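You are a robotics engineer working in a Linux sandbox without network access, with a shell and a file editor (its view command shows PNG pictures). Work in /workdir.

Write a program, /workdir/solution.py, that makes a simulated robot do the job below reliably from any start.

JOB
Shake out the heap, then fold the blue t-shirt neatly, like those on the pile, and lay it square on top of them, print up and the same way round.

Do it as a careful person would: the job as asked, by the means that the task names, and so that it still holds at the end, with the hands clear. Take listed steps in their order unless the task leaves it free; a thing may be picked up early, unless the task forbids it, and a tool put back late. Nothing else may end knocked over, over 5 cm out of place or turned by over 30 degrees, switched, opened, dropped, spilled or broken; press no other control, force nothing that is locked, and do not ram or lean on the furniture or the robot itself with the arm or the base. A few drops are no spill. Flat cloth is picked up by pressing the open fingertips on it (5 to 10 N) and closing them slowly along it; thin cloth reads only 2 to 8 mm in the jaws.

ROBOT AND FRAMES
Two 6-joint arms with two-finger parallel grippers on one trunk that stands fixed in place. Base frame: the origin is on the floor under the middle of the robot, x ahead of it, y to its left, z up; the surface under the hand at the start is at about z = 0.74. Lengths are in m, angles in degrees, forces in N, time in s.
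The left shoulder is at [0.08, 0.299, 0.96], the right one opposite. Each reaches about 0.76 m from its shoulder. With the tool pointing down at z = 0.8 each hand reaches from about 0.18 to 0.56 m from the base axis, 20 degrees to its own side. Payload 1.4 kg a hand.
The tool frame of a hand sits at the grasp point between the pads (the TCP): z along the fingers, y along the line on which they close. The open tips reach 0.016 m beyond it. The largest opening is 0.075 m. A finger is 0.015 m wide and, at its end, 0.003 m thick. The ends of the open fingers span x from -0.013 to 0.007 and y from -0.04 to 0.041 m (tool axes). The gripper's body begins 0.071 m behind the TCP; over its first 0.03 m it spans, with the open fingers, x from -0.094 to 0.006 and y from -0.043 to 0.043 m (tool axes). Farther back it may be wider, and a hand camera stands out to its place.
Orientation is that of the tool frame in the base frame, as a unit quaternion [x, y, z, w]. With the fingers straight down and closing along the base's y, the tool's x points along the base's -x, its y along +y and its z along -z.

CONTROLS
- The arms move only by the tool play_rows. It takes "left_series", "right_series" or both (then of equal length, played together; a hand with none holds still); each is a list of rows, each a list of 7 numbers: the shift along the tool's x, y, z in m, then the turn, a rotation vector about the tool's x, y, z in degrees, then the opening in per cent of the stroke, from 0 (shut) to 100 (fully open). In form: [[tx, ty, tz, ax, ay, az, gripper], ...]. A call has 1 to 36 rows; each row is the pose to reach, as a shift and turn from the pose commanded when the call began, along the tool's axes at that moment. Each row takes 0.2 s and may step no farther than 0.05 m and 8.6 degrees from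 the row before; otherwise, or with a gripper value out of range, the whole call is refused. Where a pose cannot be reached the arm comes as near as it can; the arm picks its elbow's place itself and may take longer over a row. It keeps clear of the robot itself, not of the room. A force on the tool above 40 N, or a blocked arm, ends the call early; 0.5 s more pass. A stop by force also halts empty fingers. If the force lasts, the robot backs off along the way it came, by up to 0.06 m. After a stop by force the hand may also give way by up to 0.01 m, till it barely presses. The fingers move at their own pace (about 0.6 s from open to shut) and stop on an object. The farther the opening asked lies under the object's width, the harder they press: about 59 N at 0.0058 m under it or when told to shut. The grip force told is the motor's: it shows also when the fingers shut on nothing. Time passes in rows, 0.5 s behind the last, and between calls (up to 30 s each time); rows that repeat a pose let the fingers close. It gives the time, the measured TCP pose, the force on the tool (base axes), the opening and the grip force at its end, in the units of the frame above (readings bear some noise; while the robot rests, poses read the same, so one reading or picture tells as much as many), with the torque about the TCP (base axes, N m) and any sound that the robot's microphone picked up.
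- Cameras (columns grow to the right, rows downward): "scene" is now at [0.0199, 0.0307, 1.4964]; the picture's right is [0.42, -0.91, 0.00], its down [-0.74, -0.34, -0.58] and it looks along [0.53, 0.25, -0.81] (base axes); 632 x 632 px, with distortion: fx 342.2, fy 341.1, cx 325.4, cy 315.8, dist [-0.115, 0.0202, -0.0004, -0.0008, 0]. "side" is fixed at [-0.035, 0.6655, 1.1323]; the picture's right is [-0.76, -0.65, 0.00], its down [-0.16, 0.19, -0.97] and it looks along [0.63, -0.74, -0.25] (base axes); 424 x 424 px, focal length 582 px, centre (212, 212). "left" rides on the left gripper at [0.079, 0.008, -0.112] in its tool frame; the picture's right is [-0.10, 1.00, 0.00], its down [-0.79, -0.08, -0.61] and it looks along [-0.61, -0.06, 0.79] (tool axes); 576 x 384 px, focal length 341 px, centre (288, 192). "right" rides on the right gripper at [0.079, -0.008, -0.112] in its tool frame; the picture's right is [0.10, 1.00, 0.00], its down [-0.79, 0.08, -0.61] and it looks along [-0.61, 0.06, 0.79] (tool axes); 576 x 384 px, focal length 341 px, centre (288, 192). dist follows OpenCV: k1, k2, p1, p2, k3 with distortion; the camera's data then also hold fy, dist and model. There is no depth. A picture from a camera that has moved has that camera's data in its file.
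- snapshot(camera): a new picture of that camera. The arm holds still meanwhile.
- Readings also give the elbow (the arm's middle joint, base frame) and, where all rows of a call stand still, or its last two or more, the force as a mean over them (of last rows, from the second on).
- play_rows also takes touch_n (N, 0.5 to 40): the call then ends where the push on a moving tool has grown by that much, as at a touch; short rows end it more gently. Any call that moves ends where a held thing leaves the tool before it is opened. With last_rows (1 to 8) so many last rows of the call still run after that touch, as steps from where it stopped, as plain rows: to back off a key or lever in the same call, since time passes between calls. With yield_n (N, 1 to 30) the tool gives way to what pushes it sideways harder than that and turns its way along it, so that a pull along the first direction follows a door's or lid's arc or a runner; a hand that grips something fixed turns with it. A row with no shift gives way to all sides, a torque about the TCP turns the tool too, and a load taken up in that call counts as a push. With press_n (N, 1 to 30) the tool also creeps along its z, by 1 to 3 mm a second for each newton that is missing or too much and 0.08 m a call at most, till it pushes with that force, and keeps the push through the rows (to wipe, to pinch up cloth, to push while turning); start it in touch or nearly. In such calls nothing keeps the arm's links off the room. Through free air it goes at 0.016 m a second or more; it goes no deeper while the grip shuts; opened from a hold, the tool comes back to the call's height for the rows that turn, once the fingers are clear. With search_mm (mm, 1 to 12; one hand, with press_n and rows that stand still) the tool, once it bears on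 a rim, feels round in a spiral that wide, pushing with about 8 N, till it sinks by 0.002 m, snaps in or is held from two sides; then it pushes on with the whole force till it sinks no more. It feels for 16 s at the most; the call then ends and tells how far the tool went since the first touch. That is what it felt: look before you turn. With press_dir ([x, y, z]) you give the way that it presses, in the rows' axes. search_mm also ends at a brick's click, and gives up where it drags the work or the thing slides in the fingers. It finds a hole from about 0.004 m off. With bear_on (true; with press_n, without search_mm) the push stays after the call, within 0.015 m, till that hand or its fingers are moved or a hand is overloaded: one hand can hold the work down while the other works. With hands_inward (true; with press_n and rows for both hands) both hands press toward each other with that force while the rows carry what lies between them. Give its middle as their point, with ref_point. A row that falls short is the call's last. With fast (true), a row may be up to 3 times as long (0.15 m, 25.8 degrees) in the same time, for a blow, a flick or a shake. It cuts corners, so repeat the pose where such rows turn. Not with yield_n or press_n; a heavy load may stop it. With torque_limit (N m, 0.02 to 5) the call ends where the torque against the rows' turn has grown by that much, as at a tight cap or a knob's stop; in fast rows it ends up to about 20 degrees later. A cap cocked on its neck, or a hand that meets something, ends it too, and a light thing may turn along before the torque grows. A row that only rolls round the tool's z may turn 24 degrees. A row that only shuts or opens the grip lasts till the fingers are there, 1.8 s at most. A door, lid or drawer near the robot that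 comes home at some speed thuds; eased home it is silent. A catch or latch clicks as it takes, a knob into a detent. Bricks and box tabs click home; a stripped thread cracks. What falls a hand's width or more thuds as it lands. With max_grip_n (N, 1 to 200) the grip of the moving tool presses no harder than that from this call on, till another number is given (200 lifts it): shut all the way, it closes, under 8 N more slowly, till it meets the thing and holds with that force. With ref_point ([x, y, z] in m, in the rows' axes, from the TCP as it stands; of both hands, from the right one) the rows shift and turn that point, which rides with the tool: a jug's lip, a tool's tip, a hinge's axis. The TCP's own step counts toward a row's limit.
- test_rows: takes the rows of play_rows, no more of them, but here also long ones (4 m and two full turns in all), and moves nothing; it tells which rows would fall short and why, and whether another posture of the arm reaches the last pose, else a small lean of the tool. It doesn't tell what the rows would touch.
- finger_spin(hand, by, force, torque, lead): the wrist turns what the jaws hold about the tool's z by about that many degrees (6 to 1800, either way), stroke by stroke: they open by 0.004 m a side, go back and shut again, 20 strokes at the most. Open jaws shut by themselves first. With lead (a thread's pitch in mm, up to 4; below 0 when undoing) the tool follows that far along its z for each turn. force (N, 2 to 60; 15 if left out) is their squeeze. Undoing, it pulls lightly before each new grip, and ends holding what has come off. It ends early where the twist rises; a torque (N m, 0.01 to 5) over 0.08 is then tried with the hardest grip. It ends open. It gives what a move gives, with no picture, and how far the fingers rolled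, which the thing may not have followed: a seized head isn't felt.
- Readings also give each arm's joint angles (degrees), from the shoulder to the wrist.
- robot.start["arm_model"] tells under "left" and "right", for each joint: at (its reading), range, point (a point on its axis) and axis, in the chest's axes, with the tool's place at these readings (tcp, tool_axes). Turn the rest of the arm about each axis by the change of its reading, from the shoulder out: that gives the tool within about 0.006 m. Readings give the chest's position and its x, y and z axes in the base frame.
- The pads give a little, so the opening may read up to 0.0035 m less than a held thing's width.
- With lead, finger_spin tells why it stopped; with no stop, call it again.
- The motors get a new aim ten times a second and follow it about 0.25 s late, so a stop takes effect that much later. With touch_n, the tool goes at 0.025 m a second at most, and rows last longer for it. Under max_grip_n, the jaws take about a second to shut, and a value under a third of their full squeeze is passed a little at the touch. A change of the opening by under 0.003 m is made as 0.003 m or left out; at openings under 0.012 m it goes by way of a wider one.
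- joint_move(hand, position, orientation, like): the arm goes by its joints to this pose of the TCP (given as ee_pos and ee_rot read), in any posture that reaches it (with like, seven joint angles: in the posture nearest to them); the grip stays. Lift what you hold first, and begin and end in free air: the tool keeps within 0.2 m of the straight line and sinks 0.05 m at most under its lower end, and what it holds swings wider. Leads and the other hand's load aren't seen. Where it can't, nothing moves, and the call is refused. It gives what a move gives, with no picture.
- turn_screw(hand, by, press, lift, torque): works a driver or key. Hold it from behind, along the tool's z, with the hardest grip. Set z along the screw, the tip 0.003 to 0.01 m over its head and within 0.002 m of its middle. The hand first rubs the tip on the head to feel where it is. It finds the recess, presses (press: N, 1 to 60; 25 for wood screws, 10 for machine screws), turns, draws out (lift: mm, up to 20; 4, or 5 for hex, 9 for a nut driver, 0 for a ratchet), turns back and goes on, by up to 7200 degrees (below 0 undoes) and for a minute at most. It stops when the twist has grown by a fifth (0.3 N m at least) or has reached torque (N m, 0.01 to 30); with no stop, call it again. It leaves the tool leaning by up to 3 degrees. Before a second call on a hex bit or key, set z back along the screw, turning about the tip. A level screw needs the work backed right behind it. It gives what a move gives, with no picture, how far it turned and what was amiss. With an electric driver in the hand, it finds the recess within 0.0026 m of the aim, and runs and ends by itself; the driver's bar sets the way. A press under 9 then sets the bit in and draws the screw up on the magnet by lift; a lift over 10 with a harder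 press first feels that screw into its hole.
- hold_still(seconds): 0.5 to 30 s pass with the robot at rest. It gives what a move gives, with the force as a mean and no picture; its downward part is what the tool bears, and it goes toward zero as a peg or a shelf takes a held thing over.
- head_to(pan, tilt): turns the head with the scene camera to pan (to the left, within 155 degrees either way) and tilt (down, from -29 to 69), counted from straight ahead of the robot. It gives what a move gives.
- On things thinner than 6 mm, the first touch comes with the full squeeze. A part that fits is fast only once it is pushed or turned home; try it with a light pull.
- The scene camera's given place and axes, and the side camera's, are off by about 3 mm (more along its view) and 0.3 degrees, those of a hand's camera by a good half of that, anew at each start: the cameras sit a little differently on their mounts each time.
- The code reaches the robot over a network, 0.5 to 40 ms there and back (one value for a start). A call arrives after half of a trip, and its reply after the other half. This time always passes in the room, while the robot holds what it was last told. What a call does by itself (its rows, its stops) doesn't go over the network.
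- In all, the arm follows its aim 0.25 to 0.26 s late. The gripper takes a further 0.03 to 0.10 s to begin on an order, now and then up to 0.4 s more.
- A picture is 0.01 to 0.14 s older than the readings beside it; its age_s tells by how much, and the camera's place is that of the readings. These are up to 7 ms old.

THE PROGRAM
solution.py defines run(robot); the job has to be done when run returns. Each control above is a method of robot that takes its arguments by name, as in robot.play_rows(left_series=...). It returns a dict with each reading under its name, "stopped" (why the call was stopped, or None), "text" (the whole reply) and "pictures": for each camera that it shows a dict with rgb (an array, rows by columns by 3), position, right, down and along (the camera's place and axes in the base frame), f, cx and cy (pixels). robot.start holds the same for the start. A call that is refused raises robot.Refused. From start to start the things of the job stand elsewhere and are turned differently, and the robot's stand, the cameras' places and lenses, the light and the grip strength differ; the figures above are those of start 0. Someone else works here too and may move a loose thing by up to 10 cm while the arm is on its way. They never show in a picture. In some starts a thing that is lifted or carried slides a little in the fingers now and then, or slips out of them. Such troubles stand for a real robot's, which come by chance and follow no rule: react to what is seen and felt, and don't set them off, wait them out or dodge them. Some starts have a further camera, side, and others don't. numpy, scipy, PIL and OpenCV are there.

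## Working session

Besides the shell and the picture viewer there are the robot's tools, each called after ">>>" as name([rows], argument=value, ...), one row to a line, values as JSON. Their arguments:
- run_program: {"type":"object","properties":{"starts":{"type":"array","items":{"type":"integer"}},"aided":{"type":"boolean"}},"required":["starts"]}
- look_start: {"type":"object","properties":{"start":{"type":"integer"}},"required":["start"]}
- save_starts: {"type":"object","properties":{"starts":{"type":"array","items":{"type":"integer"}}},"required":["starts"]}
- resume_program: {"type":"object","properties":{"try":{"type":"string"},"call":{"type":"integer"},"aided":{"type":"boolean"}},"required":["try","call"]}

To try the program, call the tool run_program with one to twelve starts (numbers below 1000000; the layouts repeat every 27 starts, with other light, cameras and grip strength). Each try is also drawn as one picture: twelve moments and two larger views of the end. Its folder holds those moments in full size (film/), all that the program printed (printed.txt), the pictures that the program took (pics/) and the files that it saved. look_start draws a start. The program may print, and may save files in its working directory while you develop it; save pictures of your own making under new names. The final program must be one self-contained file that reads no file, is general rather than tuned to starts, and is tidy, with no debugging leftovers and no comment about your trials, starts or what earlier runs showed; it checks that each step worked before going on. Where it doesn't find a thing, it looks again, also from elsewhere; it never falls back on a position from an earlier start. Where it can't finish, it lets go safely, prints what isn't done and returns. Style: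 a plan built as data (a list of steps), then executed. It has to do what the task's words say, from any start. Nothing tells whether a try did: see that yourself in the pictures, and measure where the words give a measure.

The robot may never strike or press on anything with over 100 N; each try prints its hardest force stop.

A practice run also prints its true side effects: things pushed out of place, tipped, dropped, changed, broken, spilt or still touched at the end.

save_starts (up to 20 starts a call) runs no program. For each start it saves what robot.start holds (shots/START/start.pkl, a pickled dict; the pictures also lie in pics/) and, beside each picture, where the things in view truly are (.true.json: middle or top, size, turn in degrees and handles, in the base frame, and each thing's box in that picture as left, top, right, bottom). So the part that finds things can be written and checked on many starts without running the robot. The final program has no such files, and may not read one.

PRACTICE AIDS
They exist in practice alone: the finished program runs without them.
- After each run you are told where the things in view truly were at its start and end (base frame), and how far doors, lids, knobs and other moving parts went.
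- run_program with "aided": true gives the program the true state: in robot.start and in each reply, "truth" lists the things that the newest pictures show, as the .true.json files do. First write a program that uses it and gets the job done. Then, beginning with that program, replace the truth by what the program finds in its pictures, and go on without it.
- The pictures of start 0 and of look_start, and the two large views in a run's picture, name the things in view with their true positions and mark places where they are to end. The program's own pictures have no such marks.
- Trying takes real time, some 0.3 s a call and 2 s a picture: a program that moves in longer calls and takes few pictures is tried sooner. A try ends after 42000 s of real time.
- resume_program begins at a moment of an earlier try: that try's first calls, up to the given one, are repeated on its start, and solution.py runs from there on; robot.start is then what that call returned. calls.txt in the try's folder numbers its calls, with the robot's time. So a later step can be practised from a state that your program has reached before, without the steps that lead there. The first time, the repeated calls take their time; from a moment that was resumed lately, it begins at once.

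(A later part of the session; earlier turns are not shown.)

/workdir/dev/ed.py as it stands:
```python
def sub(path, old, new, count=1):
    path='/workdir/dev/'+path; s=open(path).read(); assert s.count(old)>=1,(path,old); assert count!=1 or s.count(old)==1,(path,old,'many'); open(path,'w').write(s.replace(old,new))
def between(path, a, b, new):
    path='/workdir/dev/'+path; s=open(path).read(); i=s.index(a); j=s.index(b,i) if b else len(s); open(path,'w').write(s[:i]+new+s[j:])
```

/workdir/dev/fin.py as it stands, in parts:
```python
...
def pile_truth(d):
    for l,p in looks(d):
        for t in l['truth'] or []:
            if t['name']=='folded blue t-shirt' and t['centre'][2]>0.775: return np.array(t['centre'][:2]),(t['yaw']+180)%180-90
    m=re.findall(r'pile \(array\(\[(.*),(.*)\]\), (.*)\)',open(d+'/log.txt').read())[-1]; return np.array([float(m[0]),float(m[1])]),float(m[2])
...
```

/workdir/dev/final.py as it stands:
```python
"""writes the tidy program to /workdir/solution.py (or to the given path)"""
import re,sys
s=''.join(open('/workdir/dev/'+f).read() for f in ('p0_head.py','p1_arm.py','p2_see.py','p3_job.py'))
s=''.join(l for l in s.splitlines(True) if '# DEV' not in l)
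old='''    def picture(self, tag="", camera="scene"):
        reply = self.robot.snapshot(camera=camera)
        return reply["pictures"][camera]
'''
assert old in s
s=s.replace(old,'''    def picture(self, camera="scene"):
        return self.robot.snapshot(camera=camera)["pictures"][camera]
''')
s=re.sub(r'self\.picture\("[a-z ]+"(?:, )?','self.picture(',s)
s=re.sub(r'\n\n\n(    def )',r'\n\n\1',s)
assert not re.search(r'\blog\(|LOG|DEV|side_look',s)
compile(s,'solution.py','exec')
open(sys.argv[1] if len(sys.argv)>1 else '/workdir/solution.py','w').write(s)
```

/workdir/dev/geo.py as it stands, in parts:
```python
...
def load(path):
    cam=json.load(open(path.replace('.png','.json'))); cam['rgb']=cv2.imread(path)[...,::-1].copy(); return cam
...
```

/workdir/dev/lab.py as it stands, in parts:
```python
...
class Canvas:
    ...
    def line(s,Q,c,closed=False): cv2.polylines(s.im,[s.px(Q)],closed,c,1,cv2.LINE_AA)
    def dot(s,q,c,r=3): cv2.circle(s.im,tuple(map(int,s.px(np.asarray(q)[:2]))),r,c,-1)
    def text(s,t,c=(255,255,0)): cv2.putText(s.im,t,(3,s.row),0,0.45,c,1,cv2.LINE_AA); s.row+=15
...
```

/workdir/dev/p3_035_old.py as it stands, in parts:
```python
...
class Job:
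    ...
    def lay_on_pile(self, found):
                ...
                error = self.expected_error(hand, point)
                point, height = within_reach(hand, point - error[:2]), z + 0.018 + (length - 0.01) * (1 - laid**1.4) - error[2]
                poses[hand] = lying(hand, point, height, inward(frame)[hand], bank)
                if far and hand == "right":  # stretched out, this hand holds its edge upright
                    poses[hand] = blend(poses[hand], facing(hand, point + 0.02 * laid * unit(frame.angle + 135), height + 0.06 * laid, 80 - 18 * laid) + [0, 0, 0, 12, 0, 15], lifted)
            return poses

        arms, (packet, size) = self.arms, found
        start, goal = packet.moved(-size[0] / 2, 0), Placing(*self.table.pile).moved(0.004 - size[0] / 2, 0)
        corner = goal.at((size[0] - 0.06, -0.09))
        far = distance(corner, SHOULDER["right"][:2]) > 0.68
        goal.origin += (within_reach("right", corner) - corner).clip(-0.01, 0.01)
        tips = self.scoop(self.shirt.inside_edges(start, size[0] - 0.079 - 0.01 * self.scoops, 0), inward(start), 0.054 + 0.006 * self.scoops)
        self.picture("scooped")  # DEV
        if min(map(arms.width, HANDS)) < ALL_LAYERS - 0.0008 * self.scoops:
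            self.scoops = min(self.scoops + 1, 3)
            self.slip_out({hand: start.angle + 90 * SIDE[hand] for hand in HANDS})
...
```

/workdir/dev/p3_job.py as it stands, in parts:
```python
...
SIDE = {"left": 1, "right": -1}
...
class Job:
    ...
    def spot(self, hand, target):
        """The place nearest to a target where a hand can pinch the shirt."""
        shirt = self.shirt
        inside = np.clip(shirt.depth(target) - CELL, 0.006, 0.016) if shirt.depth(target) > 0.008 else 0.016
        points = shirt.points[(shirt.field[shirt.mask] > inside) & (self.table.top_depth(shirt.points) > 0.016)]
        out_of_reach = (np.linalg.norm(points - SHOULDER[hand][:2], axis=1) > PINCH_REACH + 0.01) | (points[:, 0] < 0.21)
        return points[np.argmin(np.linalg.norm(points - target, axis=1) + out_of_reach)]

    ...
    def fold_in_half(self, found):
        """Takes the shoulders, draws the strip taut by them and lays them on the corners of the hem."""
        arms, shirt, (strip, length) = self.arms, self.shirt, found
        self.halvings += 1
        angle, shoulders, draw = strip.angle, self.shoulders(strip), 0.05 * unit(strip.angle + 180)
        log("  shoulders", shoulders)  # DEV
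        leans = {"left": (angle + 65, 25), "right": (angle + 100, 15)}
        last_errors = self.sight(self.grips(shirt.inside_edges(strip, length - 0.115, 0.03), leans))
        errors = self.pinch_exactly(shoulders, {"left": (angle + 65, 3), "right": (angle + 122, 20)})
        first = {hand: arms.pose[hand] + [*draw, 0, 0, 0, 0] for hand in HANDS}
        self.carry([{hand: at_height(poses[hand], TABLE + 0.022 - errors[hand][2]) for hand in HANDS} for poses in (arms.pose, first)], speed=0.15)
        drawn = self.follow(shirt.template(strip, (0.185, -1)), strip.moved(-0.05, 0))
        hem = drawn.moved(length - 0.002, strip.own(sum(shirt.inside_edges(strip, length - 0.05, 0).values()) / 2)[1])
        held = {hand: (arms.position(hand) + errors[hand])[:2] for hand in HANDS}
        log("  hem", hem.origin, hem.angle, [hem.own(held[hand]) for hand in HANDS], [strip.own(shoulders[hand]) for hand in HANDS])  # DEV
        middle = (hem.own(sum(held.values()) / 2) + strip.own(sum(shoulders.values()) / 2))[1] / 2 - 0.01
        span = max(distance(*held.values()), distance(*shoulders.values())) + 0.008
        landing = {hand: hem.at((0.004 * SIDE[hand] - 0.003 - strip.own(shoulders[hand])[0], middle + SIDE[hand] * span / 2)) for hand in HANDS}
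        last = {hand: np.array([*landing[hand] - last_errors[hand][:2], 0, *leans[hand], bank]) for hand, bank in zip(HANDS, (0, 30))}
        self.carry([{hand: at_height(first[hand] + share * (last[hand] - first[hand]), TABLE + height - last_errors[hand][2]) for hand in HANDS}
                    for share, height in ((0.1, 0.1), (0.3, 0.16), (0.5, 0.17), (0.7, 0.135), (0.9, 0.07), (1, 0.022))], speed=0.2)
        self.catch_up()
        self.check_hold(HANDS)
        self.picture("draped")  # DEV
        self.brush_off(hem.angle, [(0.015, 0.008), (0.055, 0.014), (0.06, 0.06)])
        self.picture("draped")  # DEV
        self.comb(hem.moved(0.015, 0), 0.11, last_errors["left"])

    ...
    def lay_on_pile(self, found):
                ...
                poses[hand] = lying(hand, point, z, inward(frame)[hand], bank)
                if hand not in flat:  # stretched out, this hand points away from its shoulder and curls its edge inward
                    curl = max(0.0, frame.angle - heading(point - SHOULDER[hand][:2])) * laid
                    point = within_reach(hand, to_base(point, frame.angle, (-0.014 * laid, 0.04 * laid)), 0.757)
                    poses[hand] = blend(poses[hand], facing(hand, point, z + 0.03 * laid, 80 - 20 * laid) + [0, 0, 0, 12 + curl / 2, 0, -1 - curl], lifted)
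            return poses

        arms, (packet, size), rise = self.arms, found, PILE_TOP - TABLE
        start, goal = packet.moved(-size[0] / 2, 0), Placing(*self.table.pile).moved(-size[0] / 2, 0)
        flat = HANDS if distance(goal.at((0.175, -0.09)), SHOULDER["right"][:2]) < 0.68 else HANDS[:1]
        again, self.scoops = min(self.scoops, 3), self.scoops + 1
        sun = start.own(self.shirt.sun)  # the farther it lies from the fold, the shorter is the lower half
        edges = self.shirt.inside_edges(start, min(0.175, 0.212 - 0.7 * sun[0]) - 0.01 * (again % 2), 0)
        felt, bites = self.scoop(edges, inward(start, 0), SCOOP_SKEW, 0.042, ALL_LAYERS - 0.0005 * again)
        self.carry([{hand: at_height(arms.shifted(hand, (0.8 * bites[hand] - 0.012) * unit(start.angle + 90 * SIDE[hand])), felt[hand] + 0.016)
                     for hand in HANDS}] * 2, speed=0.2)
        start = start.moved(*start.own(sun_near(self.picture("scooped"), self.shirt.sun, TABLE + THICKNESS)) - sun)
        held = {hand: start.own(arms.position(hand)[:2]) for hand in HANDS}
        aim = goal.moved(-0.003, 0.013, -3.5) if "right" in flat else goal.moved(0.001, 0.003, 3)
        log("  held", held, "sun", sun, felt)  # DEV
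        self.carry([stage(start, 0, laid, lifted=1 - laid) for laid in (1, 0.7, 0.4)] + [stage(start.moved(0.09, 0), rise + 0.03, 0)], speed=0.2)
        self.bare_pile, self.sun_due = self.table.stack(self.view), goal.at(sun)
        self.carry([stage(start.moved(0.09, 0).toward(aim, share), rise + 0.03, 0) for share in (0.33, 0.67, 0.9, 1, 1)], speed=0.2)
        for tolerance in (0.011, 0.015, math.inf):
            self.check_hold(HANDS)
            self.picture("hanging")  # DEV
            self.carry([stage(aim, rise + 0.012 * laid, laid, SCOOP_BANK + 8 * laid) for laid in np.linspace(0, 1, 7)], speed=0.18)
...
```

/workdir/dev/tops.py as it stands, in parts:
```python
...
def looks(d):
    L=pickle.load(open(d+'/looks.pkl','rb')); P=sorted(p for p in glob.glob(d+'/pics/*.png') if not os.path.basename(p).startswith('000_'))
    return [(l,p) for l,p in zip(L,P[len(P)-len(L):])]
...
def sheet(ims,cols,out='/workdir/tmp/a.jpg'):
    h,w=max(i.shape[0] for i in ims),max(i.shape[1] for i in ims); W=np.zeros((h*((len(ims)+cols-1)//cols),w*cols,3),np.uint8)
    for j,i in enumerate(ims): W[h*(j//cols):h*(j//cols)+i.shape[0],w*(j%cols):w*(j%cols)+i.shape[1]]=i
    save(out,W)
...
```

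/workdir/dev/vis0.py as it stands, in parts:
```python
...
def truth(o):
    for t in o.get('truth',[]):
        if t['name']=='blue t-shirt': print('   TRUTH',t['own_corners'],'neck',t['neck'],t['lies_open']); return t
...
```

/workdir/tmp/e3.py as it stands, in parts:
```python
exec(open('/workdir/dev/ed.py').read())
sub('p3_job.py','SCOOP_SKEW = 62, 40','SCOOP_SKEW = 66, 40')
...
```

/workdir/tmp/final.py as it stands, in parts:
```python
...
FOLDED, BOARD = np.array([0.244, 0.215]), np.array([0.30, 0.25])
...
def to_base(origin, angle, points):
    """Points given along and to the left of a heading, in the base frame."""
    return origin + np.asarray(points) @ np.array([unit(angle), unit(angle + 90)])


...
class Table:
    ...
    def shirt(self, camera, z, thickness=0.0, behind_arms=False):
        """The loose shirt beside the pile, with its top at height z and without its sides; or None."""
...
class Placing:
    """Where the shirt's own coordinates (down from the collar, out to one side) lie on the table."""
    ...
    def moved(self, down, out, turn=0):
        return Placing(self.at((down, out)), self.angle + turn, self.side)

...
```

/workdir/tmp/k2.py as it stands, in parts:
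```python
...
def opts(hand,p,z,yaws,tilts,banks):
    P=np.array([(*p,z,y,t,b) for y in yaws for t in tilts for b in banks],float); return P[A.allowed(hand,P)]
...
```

View /workdir/tmp/a.jpg

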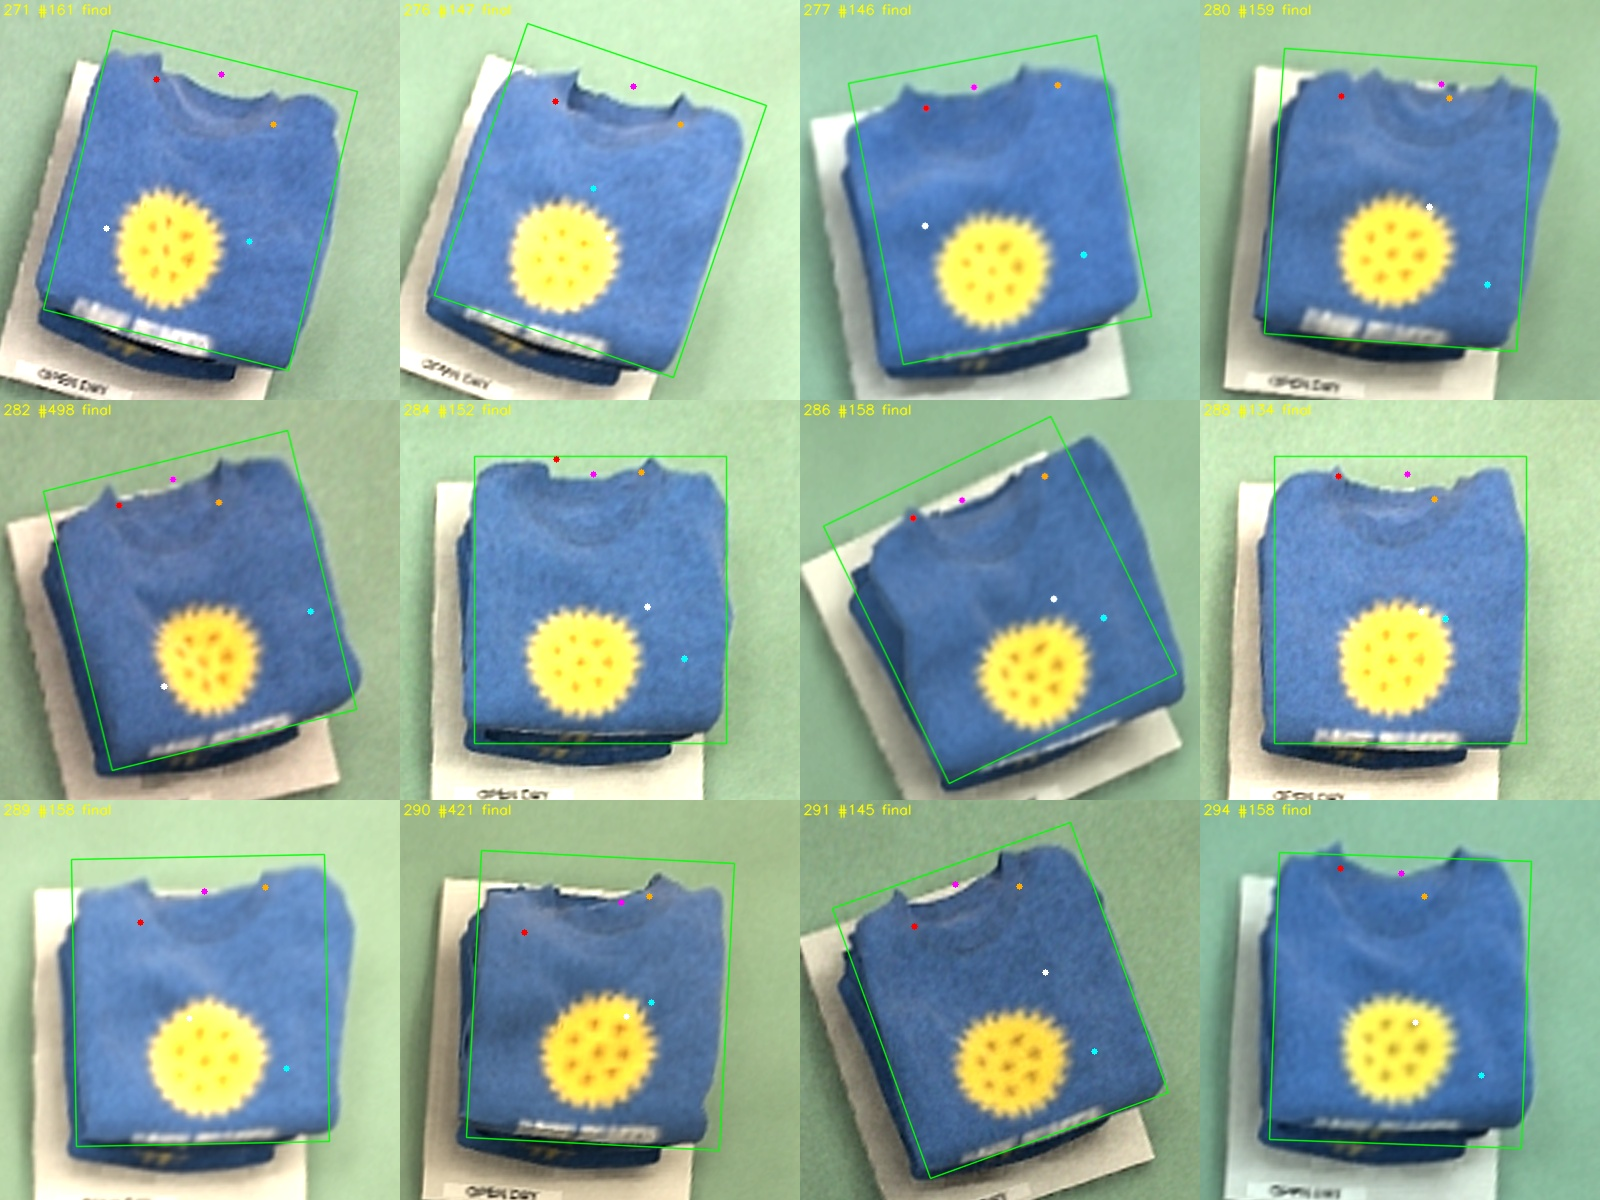

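```bash
cd /workdir && cat > tmp/t2.py <<'EOF'
exec(open('/workdir/dev/fin.py').read().split("if __name__")[0])
ims=[]; S=500
for st in (288,290,276):
    d='/workdir/runs/058_start%d'%st; P=pile_truth(d); L=looks(d)
    for tag in ('heap','packet','final'):
        l,p=[(l,p) for l,p in L if l['tag']==tag and 'scene' in p][-1]; t=[t for t in l['truth'] if t['name']=='blue t-shirt'][0]
        c=P[0] if tag!='packet' else t['centre']; half=0.16
        cv=Canvas(load(p),(c[0]-half,c[0]+half),(c[1]-half,c[1]+half),2*half/S,{'heap':0.785,'packet':0.755,'final':0.806}[tag],text=f'{st} {tag}')
        if tag!='packet': cv.line(to_base(*P,np.array([[1,1],[1,-1],[-1,-1],[-1,1]])*FOLDED/2),(0,190,0),True)
        cv.truth(l)
        for q in t.get('corners',[]): cv.dot(q,(0,0,0))
        ims.append(np.clip(cv2.resize(cv.im,(S,S))*1.3,0,255).astype(np.uint8))
    print(t)
print([t for t in l['truth'] if t['name']!='blue t-shirt'][0])
sheet(ims,3)
EOF
python3 tmp/t2.py
```

```text
{'name': 'blue t-shirt', 'centre': [0.386, -0.281, 0.808], 'corners': [[0.277, -0.381, 0.807], [0.505, -0.371, 0.821], [0.5, -0.188, 0.801], [0.281, -0.175, 0.803]], 'top_z': 0.829, 'own_corners': [[0.502, -0.231, 0.795], [0.483, -0.313, 0.804], [0.381, -0.322, 0.802], [0.387, -0.302, 0.819]], 'lies_open': 0.28, 'neck': [0.504, -0.29, 0.795]}
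{'name': 'blue t-shirt', 'centre': [0.425, -0.292, 0.811], 'corners': [[0.538, -0.399, 0.803], [0.53, -0.202, 0.803], [0.335, -0.179, 0.815], [0.32, -0.389, 0.798]], 'top_z': 0.84, 'own_corners': [[0.495, -0.229, 0.795], [0.525, -0.336, 0.799], [0.435, -0.337, 0.815], [0.423, -0.316, 0.824]], 'lies_open': 0.26, 'neck': [0.52, -0.312, 0.795]}
{'name': 'blue t-shirt', 'centre': [0.429, -0.321, 0.81], 'corners': [[0.489, -0.452, 0.813], [0.56, -0.266, 0.803], [0.367, -0.186, 0.806], [0.299, -0.388, 0.807]], 'top_z': 0.832, 'own_corners': [[0.525, -0.29, 0.801], [0.506, -0.396, 0.804], [0.451, -0.322, 0.812], [0.409, -0.335, 0.809]], 'lies_open': 0.27, 'neck': [0.538, -0.356, 0.798]}
{'name': 'folded blue t-shirt', 'centre': [0.441, -0.328, 0.783], 'size': [0.215, 0.244, 0.021], 'yaw': -109.0, 'tilt': 0, 'foot_top_z': [0.773, 0.793]}
```

View /workdir/tmp/a.jpg

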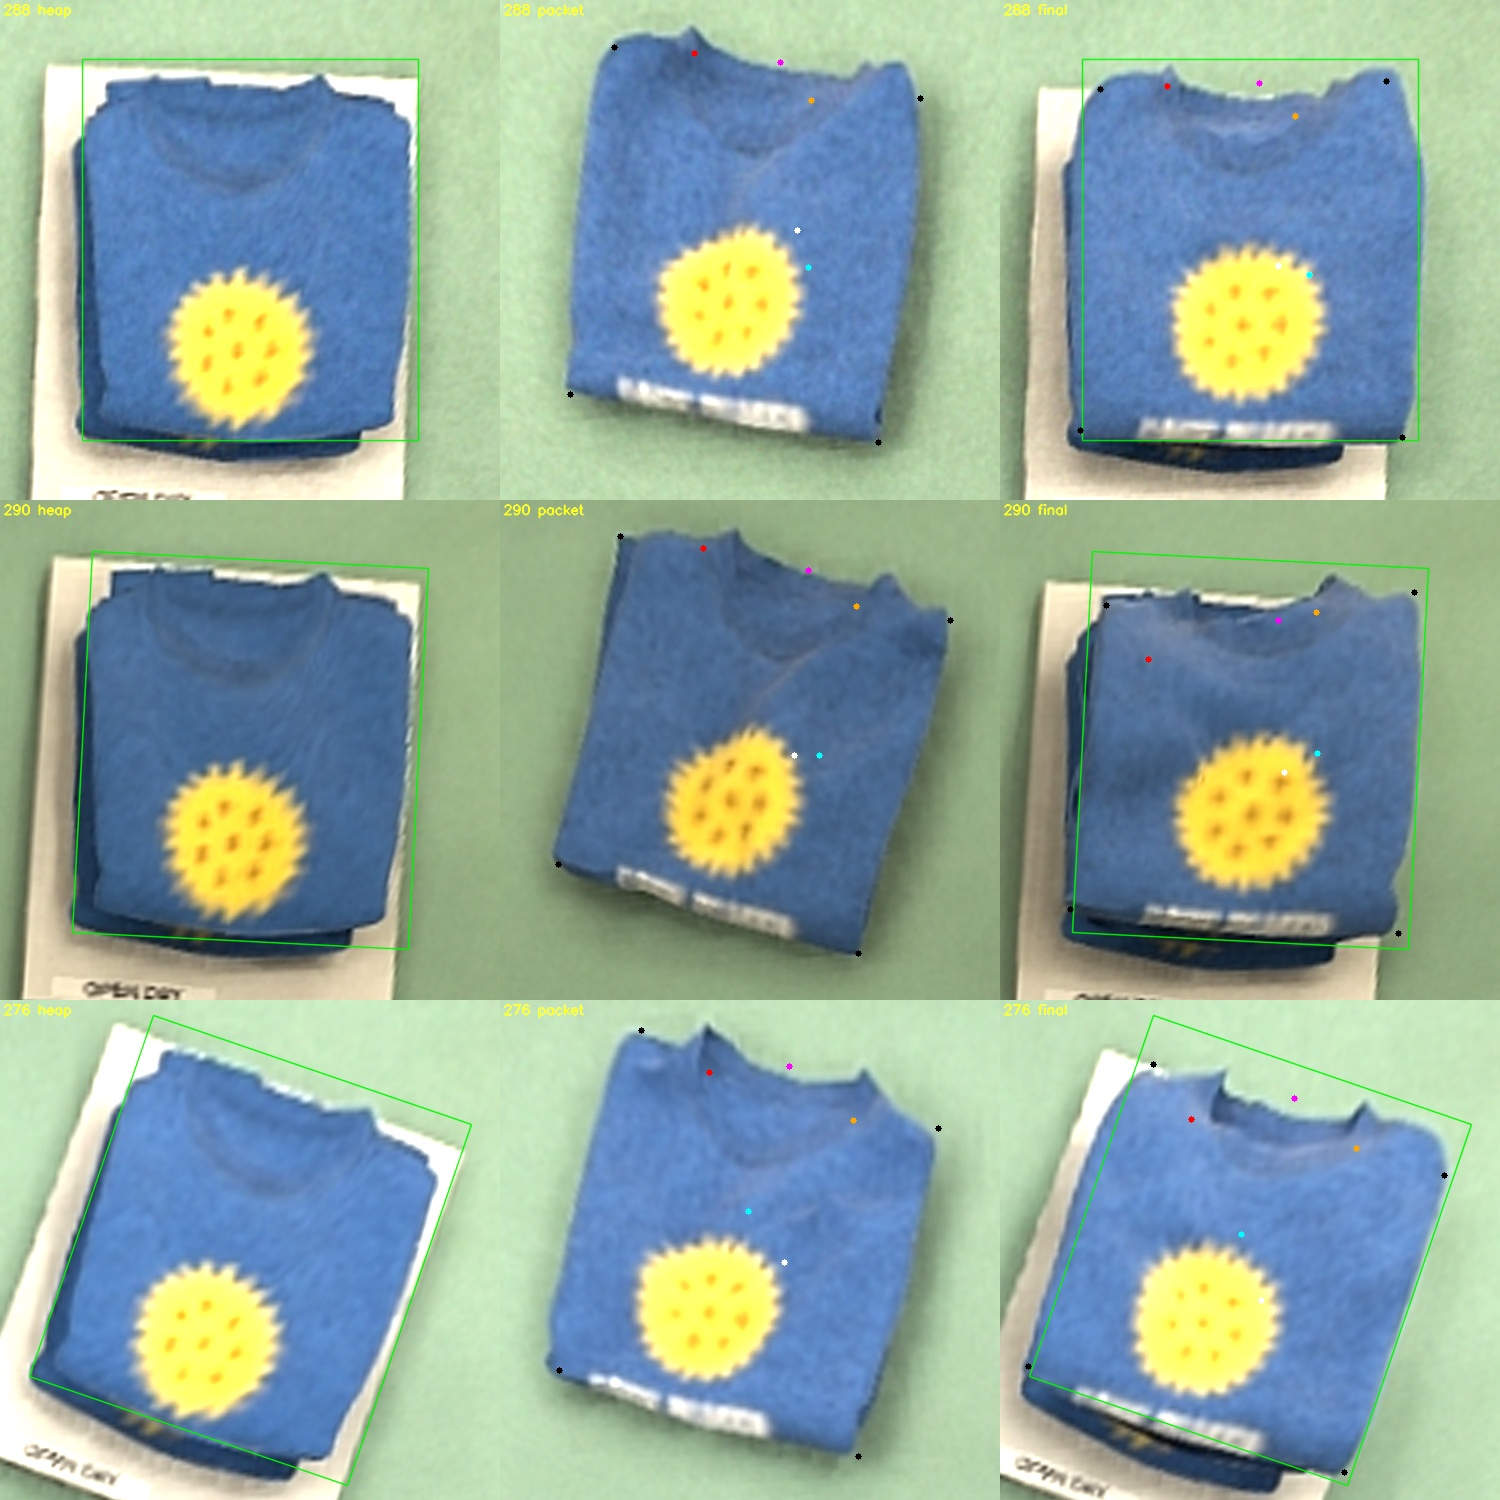

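```bash
cd /workdir && cat > tmp/e4.py <<'EOF'
exec(open('/workdir/dev/ed.py').read())
sub('p3_job.py','goal.moved(-0.003, 0.013, -3.5)','goal.moved(-0.003, 0.01, -2.5)')
sub('p3_job.py','Placing(*self.table.pile).moved(-size[0] / 2, 0)','Placing(*self.table.pile).moved(0.004 - size[0] / 2, 0)')
sub('p3_job.py','0.004 * SIDE[hand] - 0.003 - strip','0.004 * SIDE[hand] - strip')
sub('p3_job.py','''        points = shirt.points[(shirt.field[shirt.mask] > inside) & (self.table.top_depth(shirt.points) > 0.016)]
''','''        at_edge = (shirt.field[shirt.mask] <= inside) | (self.table.top_depth(points) <= 0.016)
''')
sub('p3_job.py','''        shirt = self.shirt
        inside = ''','''        shirt, points = self.shirt, self.shirt.points
        inside = ''')
sub('p3_job.py','axis=1) + out_of_reach)]','axis=1) + out_of_reach + 3 * at_edge)]')
EOF
python3 tmp/e4.py; python3 dev/final.py tmp/final.py; for n in 100 110 120 130 140 150; do echo $n $(awk -v n=$n 'length>n' tmp/final.py | wc -l); done; for m in black yapf autopep8 ruff pycodestyle; do python3 -c "import $m" 2>/dev/null && echo have $m; which $m; done
```

```text
100 261
110 163
120 114
130 67
140 29
150 13which: no black in (/usr/local/sbin:/usr/local/bin:/usr/sbin:/usr/bin:/sbin:/bin)
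which: no yapf in (/usr/local/sbin:/usr/local/bin:/usr/sbin:/usr/bin:/sbin:/bin)
which: no autopep8 in (/usr/local/sbin:/usr/local/bin:/usr/sbin:/usr/bin:/sbin:/bin)
which: no ruff in (/usr/local/sbin:/usr/local/bin:/usr/sbin:/usr/bin:/sbin:/bin)
which: no pycodestyle in (/usr/local/sbin:/usr/local/bin:/usr/sbin:/usr/bin:/sbin:/bin)
```

```bash
cd /workdir && cat > dev/wrapper.py <<'EOF'
import io,tokenize,ast,re,functools
W=120
BEFORE={'for':0,'if':2,'else':3,'or':3,'and':4,'|':6,'&':6,'+':9,'-':10,'<':12,'>':12,'*':16,'/':16}
def best(line):
    ind=len(line)-len(line.lstrip()); text=line.strip()
    T=[t for t in tokenize.generate_tokens(io.StringIO(text).readline) if t.string.strip()]
    block=text.endswith(':')
    @functools.cache
    def go(i,col,stack):
        """tokens from i on start at column col"""
        shift=col-T[i].start[1]; st=list(stack); res=(1e9,None)
        if len(text)+shift<=W: return (0.004*(W-len(text)-shift)**2*0.3,[' '*col+text[T[i].start[1]:]])
        for j in range(i,len(T)):
            t=T[j]
            if j>i and st:
                p=T[j-1]; spaced=t.start[1]>p.end[1]
                cost=1 if p.string==',' else BEFORE.get(t.string) if spaced and text[t.end[1]:t.end[1]+1]==' ' else None
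                if cost is not None:
                    c=st[-1]+(4 if block and st[-1]==ind+4 else 0)
                    r=go(j,c,tuple(st)); total=r[0]+22+cost+14*len(st)+0.15*c+0.002*(W-p.end[1]-shift)**2
                    if total<res[0]: res=(total,[' '*col+text[T[i].start[1]:p.end[1]]]+r[1])
            if t.end[1]+shift>W: break
            if t.type==tokenize.OP and t.string in '([{': st.append(t.end[1]+shift)
            if t.type==tokenize.OP and t.string in ')]}': st.pop()
        return res
    return go(0,ind,())
def wrap(src):
    lines=src.split('\n'); spans=[]; start=None; comment=False
    for t in tokenize.generate_tokens(io.StringIO(src).readline):
        if t.type==tokenize.COMMENT and start: comment=True
        if t.type in(tokenize.NL,tokenize.COMMENT,tokenize.INDENT,tokenize.DEDENT,tokenize.ENDMARKER): continue
        if start is None: start=t.start[0]; comment=t.type==tokenize.STRING
        if t.type==tokenize.NEWLINE:
            if not comment: spans.append((start-1,t.end[0]))
            start=None
    for a,b in spans[::-1]:
        if max(map(len,lines[a:b]))<=W: continue
        one=' '.join([lines[a]]+[l.strip() for l in lines[a+1:b]]); opts=[one]
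        m=re.match(r'(\s*(?:return |[\w.\[\], ]+ [&+-]?= ))(.*)()$',one) or re.match(r'(\s*(?:if|elif) )(.*)(:)$',one)
        if m: opts.append(m[1]+'('+m[2]+')'+m[3])
        r=min((best(o) for o in opts),key=lambda r:r[0])
        if r[1]: lines[a:b]=r[1]
    out='\n'.join(lines); assert ast.dump(ast.parse(out))==ast.dump(ast.parse(src)); return out
EOF
python3 - <<'EOF'
import sys; sys.path.insert(0,'/workdir/dev')
from wrapper import wrap
s=open('/workdir/tmp/final.py').read(); open('/workdir/tmp/final2.py','w').write(wrap(s))
EOF
wc -l tmp/final2.py; awk 'length>120{print NR": "$0}' tmp/final2.py; diff tmp/final.py tmp/final2.py | grep '^>' | cut -c3- | head -130
```

```text
1468 tmp/final2.py
184:         """Some allowed poses at this place, the least turned first; if there are none, at the nearest place with some."""
460:     """The middle of the print's sun on cloth at height z, judged mostly by its rim, as a hand may hide a part; near if none shows."""
480:     """Shift and turn from where fingertips are read to where they truly lie, judged by the borders of the cloth in their own camera.
814:         """Presses the open fingertips on the cloth and closes them along it; a hand that catches too little tries farther in."""
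840:         """Slides each hand's lower finger inward under a point of an edge, pointing askew to its way, and grips all layers.
842:         A hand that catches too little goes farther in. Returns for each hand the height at which it feels the table, and how far in it went.
916:         """Passes the open left hand just above the folded cloth, along a frame up to its origin, so that a raised edge falls flat."""
929:         """Passes the shut right hand outward over the right half of the folded shirt, first high and then low, so that it settles."""
959:         """Lifts the shirt with the left hand, shakes it and lays it down at full length, the held point to the right."""
1025:         """Lifts the flat shirt along a line from its near shoulder to its hem and lays it down with that line on the far side."""
1060:         """Points at the ends of the two sleeves, when one shows at the far end and the other was just let go; or None."""
1070:         """Where to take the shirt next: mostly the end that hung lowest, now and then another one, so that no state keeps coming back."""
1105:     # ------------------------------------------------------------ checks: each returns what the next step needs, or nothing
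1108:         """How far a measured size or edge may be off. It widens a little with each folding, as a camera may err to one side."""
1185:         edges = [added + (added - eye[:2]) * lower / (eye[2] - PILE_TOP) for lower in (-0.006, 0.012)]  # the outline may be its upper or lower edge
1206:         """Lifts the shirt with the right hand, off the pile if it lies there, and puts it down in front of the robot."""
1326:         """Draws the folded shirt round by a corner of its fold till the collar points away, and on till there is room beside it."""
1344:             """Poses that have the fold at a frame's origin and so high over the table, with a share of the shirt laid down."""
HAND_POINTS = np.array([[0, 0, -0.016], [-0.02, 0, -0.061], [-0.042, 0, -0.106],
                        [-0.044, 0, -0.146], [0.079, 0, -0.128]])
RADII_AT_PILE, RISES_AT_PILE = np.array([[0.04, 0.018]] * 6
                                        + [[-1, 0], [0.018, 0.018], [0.062, 0], [0.06, 0], [0.034, 0.018]]).T
    return math.sqrt(yaw**2 + tilt**2 + bank**2
                     + max(0, *(-2 * yaw * tilt * math.sin(math.radians(pose[5])) for pose in (a, b))))
    joints = np.degrees(np.stack([swing, np.pi / 2 - upper, upper - fore, pitch + fore, np.pi / 2 + aside, roll],
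                                 axis=-1))
    points = np.concatenate([SHOULDER[hand] + arm, poses[:, None, :3] + np.einsum("kj,nij->nki", HAND_POINTS, axes)],
                            axis=1)
TURNS = np.array(sorted(((0, 0, 0, yaw, tilt, 0) for yaw in range(-120, 121, 6) for tilt in range(-120, 121, 3)),
                        key=np.linalg.norm), float)
BANKED_TURNS = np.array(sorted(itertools.product([0], [0], [0, 0.015, 0.03], *[range(-60, 61, 6)] * 3),
                               key=lambda turn: math.hypot(1200 * turn[2], *turn[3:])))
        return (self.reading[hand + "_ee_pos"]
                + Rotation.from_quat(self.reading[hand + "_ee_rot"]).apply([0, 0, FINGERTIP]))
        self.reading = self.robot.joint_move(hand=hand, position=place.tolist(),
                                             orientation=Rotation.from_matrix(axes).as_quat().tolist())
        heights = points[..., 2] + (np.where(beside_pile[:, 6:7] < 0.015, PILE_TOP + 0.012, TABLE)
                                    - poses[:, 2:3]).clip(0)
        return ((spare > 0.006) & (np.abs(poses[:, 4] - 55) < 71) & (np.abs(poses[:, 5]) < 85)
                & np.all((joints > JOINT_LOW) & (joints < JOINT_HIGH), axis=1)
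            pose[:2] += 0.006 * (-away / np.linalg.norm(away) if np.linalg.norm(away) > 0.5
                                 and pose[0] > 0.24 else unit(0))
            left, right = (self.near_poses(hand, poses[hand][0], count)[::stride] if hand in wishes else poses[hand]
                           for hand in HANDS)
            return max(1, *(math.ceil(max(distance(a[hand][:3], b[hand][:3]) / step,
                                          turn_between(a[hand], b[hand]) / turn) - 0.03) for hand in a))
            goal = {hand: np.append(rows[-1][hand][:6] if pose is None else pose, rows[-1][hand][6]
                                    if opening is None else opening) for hand, (pose, opening) in zip(paths, waypoint)}
                rows = self.rows_through({hand: [(row[hand][:6], row[hand][6]) for row in rows] for hand in paths},
                                         *limits)
        return ndimage.map_coordinates(self.field, cells.reshape(-1, 2).T, order=1,
                                       mode="nearest").reshape(cells.shape[:-1])
        for k in np.flatnonzero((bulge == ndimage.maximum_filter1d(bulge, 25, mode="wrap"))
                                & (bulge > 0.07) & (short < 0.04)):
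        top = downs[-1] - 0.001 * (self.depth(frame.at(np.stack(np.meshgrid(downs, outs), axis=-1))) / CELL
                                   + 0.5).clip(0, 1).sum(axis=1)
        pairs = 0.8 * np.minimum(peaks[:, None],
                                 peaks) + 0.1 * (peaks[:, None] + peaks) - 8 * (outs - outs[:, None] - 0.103) ** 2
        letters = morph(colours["white"] & (self.field > 0.01) & ~morph(sun, cv2.MORPH_DILATE, 0.008),
                        cv2.MORPH_OPEN, 0.003)
        self.marks = {colour: (Shape(part), z) for colour,
                      part in (("green", mask), ("yellow", sun), ("white", letters)) if part.any()}
    return morph(colours["blue"] | (morph(colours["blue"] | ink, cv2.MORPH_CLOSE, 0.008)
                                    & morph(ink, cv2.MORPH_DILATE, 0.008)), cv2.MORPH_OPEN, 0.003)
        centre = least_squares(lambda point: np.append(np.linalg.norm(rim - point, axis=1) - SUN_RADIUS,
                                                       point - middle), middle).x
        return cv2.dilate(cv2.morphologyEx(mask.astype(np.uint8), cv2.MORPH_OPEN, np.ones((7, 7))),
                          np.ones((2 * pixels + 1,) * 2)) > 0
        gaps = np.concatenate([marks[colour][0].depth(on_cloth(colour, error)) / (slack - 0.002 / rays[colour][:, 2])
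                               for colour in rays])
        return np.append(np.sign(gaps) * np.sqrt(np.log1p(gaps**2) * 60 / max(len(gaps), 150)),
                         (error - expected) / usual)
    colours = colours_in(cv2.GaussianBlur(camera["rgb"].astype(np.float32), (0, 0), 1.2) * white_balance(camera),
                         darkest=60)
        rows, columns = (a[::3] for a in np.nonzero(grown(colours[colour], 1) & ~grown(colours[colour], 0)
                                                    & grown(colours["blue"], 10)))
        seen = camera["along"] + (np.outer(columns - camera["cx"], camera["right"])
                                  + np.outer(rows - camera["cy"], camera["down"])) / camera["f"]
            return np.vstack([np.column_stack([places - to_base(0, turn, pivot), np.full(len(places), turn)])
                              for turn in turns])
                trials = placings(to_base(best[:2], best[2], pivot) + 0.005 * size
                                  * (np.array(list(np.ndindex(3, 3))) - 1), best[2] + 2.5 * size * np.array([-1, 0, 1]))
        return Placing(self.origin + share * (other.origin - self.origin),
                       self.angle + share * (other.angle - self.angle), self.side)
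ONE_SIDE = Template([(LENGTH, -0.08), (LENGTH, 0.08)], [(0.45, CREASE), (0.04, CREASE)],
                    [COLLAR, BACK_NECK, (0.0, -0.057)])
FLING = [(0.34, 0.54, 0), (0.22, 0.53, 0), (0.1, 0.53, 0), (0.1, 0.515, 0), (0.1, 0.43, 0.03),
         (0.165, 0.33, 0.16), (0.24, 0.26, 0.3), (0.3, 0.2, 0.44), (0.35, 0.145, 0.58),
         (0.39, 0.095, 0.72), (0.42, 0.055, 0.85), (0.44, 0.028, 0.95), (0.452, 0.012, 1)]
    return {hand: np.array([*points[hand], TABLE + np.broadcast_to(height, 2)[k], angle + 180 * k,
                            5, bank * (1 - 2 * k)]) for k, hand in enumerate(HANDS)}
        return np.stack([x + point[0] * cos - side * point[1] * sin, y + point[0] * sin + side * point[1] * cos],
                        axis=-1)
        self.flat = roomiest( table, 1, np.arange(-110, -55, 2.0),
                             [(0.04, -0.152), (0.14, -0.18), (LENGTH + 0.015, -HALF_WIDTH),
                              (LENGTH + 0.015, 0), (LENGTH, HALF_WIDTH), CUFF_TOP, CUFF_LOW],
                             [("left", (0.44, 0.14), 0.685), ("right", (0.04, -0.12), 0.72),
                              ("right", (0.46, -0.12), 0.5), ("right", (0.48, 0.19), 0.73)])
        self.strip = roomiest( table, 1, np.arange(-100, -40, 2.0),
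                              [(0, -0.11), (LENGTH - 0.01, 0.17), (LENGTH - 0.01, 0.08),
                               (LENGTH - 0.01, 0), (LENGTH - 0.01, -0.1), (0.13, -0.16)],
                              [("right", (0.035, -0.08), 0.66), ("right", (0.45, 0.16), 0.69),
                               ("left", (0.36, 0.075), 0.61), ("left", (0.14, -0.195), 0.6)])
        out_of_reach = ((np.linalg.norm(points - SHOULDER[hand][:2], axis=1) > PINCH_REACH + 0.01)
                        | (points[:, 0] < 0.21))
            far, press = (max(0.0, np.linalg.norm(away) - 0.42),
                          np.interp(np.linalg.norm(away), (0.16, 0.3, 0.42, 0.72), (0.005, 0.012, 0.012, 0.03)))
            wishes[hand][:4] -= [x, y, max(0.6 * z, -0.005),
                                 math.copysign(turn, wishes[hand][3] - heading(away) + SIDE[hand])]
        self.arms.play({hand: [(at_height(poses[hand], z + up), 50) for up in (0.06, 0.02, 0)] + [(None, None)]
                        for hand in poses}, speed=0.5)
                arms.play({hand: [(at_height(pose, level + up), 50) for up in (0.11, 0.07)]
                           for hand, pose in poses.items()}, speed=0.5)
            arms.play({hand: [(at_height(pose, max(level + up, pose[2] - 0.005 * attempt)), 50 + 15 * attempt)
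                              for up in (0.05, 0.03, 0.01, -0.003, -0.1)] + [(None, None), (None, 0)]
                       for hand, pose in poses.items()})
            arms.play({hand: [(lying(hand, edges[hand] + way * unit(inward[hand]) - errors[hand][:2],
                                     level[hand] + height, inward[hand] + skew * SIDE[hand]), opening)
                way_in = ([(depth, height, opening) for height, opening in SCOOP_CLOSING[-3::-1]]
                          + [(depth + more, 0.008, 60) for more in (0.004, 0.01, 0.01)])
        arms.play({hand: [(None, 40)] + [(arms.shifted(hand, ahead * unit(angle), up), None) for ahead, up in way]
                   for hand in HANDS})
        arms.play({"left": [(over(along, height), 90) for along,
                            height in ((-length / 2, 0.09), (-length, 0.08), (-length, 0.034))]})
        arms.play({"left": [(over(along, height + up), None) for along,
                            up in ((0.01 - length, 0), (0, 0), (0.004, 0.06))]}, speed=0.15)
            arms.play({"right": [over(along, -out, height) for out in (0.03, 0.06, 0.09, 0.12)]
                       + [over(along, -0.13, 0.11)]}, speed=0.1)
        arms.play({hand: [(arms.shifted(hand, up=-0.09), None), (arms.pose[hand], None)] * 2 + [(None, None)]
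                   for hand in hands}, speed=0.65)
        self.carry([{hand: arms.pose[hand] + [*lag[hand], -drop, 0, 0, 0] for hand in HANDS}
                    for drop in sorted({0, down})], speed=0.1)
            return {hand: facing(hand, self.spreading.at((along, out)), z, tilt)
                    for hand, along in zip(HANDS, (start + span, start))}
        self.carry([across(0.44, hang + 0.06, 80), across(0.43, hang - 0.02, 75),
                    across(0.0, TABLE + 0.145, 35), across(0.0, 0.752, 8)], speed=0.3)
            return {hand: facing(hand, to_base(self.flat.at((down, 0)), towards, (0, side * span / 2)), TABLE + height,
                                 tilt, yaws and yaws[hand]) for hand, side in zip(HANDS, (1, -1))}
        first, last = (arms.resolved(place(*FLING[2][:2], 80))[0],
                       arms.resolved(place(*FLING[-1][:2], yaws=untwisted))[0])
        self.carry([{hand: arms.shifted(hand, up=0.1) for hand in HANDS}]
                   + [place(0.3, 0.54, 70, angle) for angle in turning] + [swung(*FLING[0])], speed=0.4)
            return along_crease({"left": frame.at((0.03, out)), "right": frame.at((0.03 + span, out))},
                                frame.angle, height, bank)
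        self.pinch_exactly({"left": self.spot("left", shoulder), "right": self.spot("right", hem)},
                           {"left": (angle, 5), "right": (angle + 180, 5)}, two_layers)
        return points if all(distance(tips[hand], points[hand]) < 0.025
                             for hand in tips) and self.grips(points) else None
```

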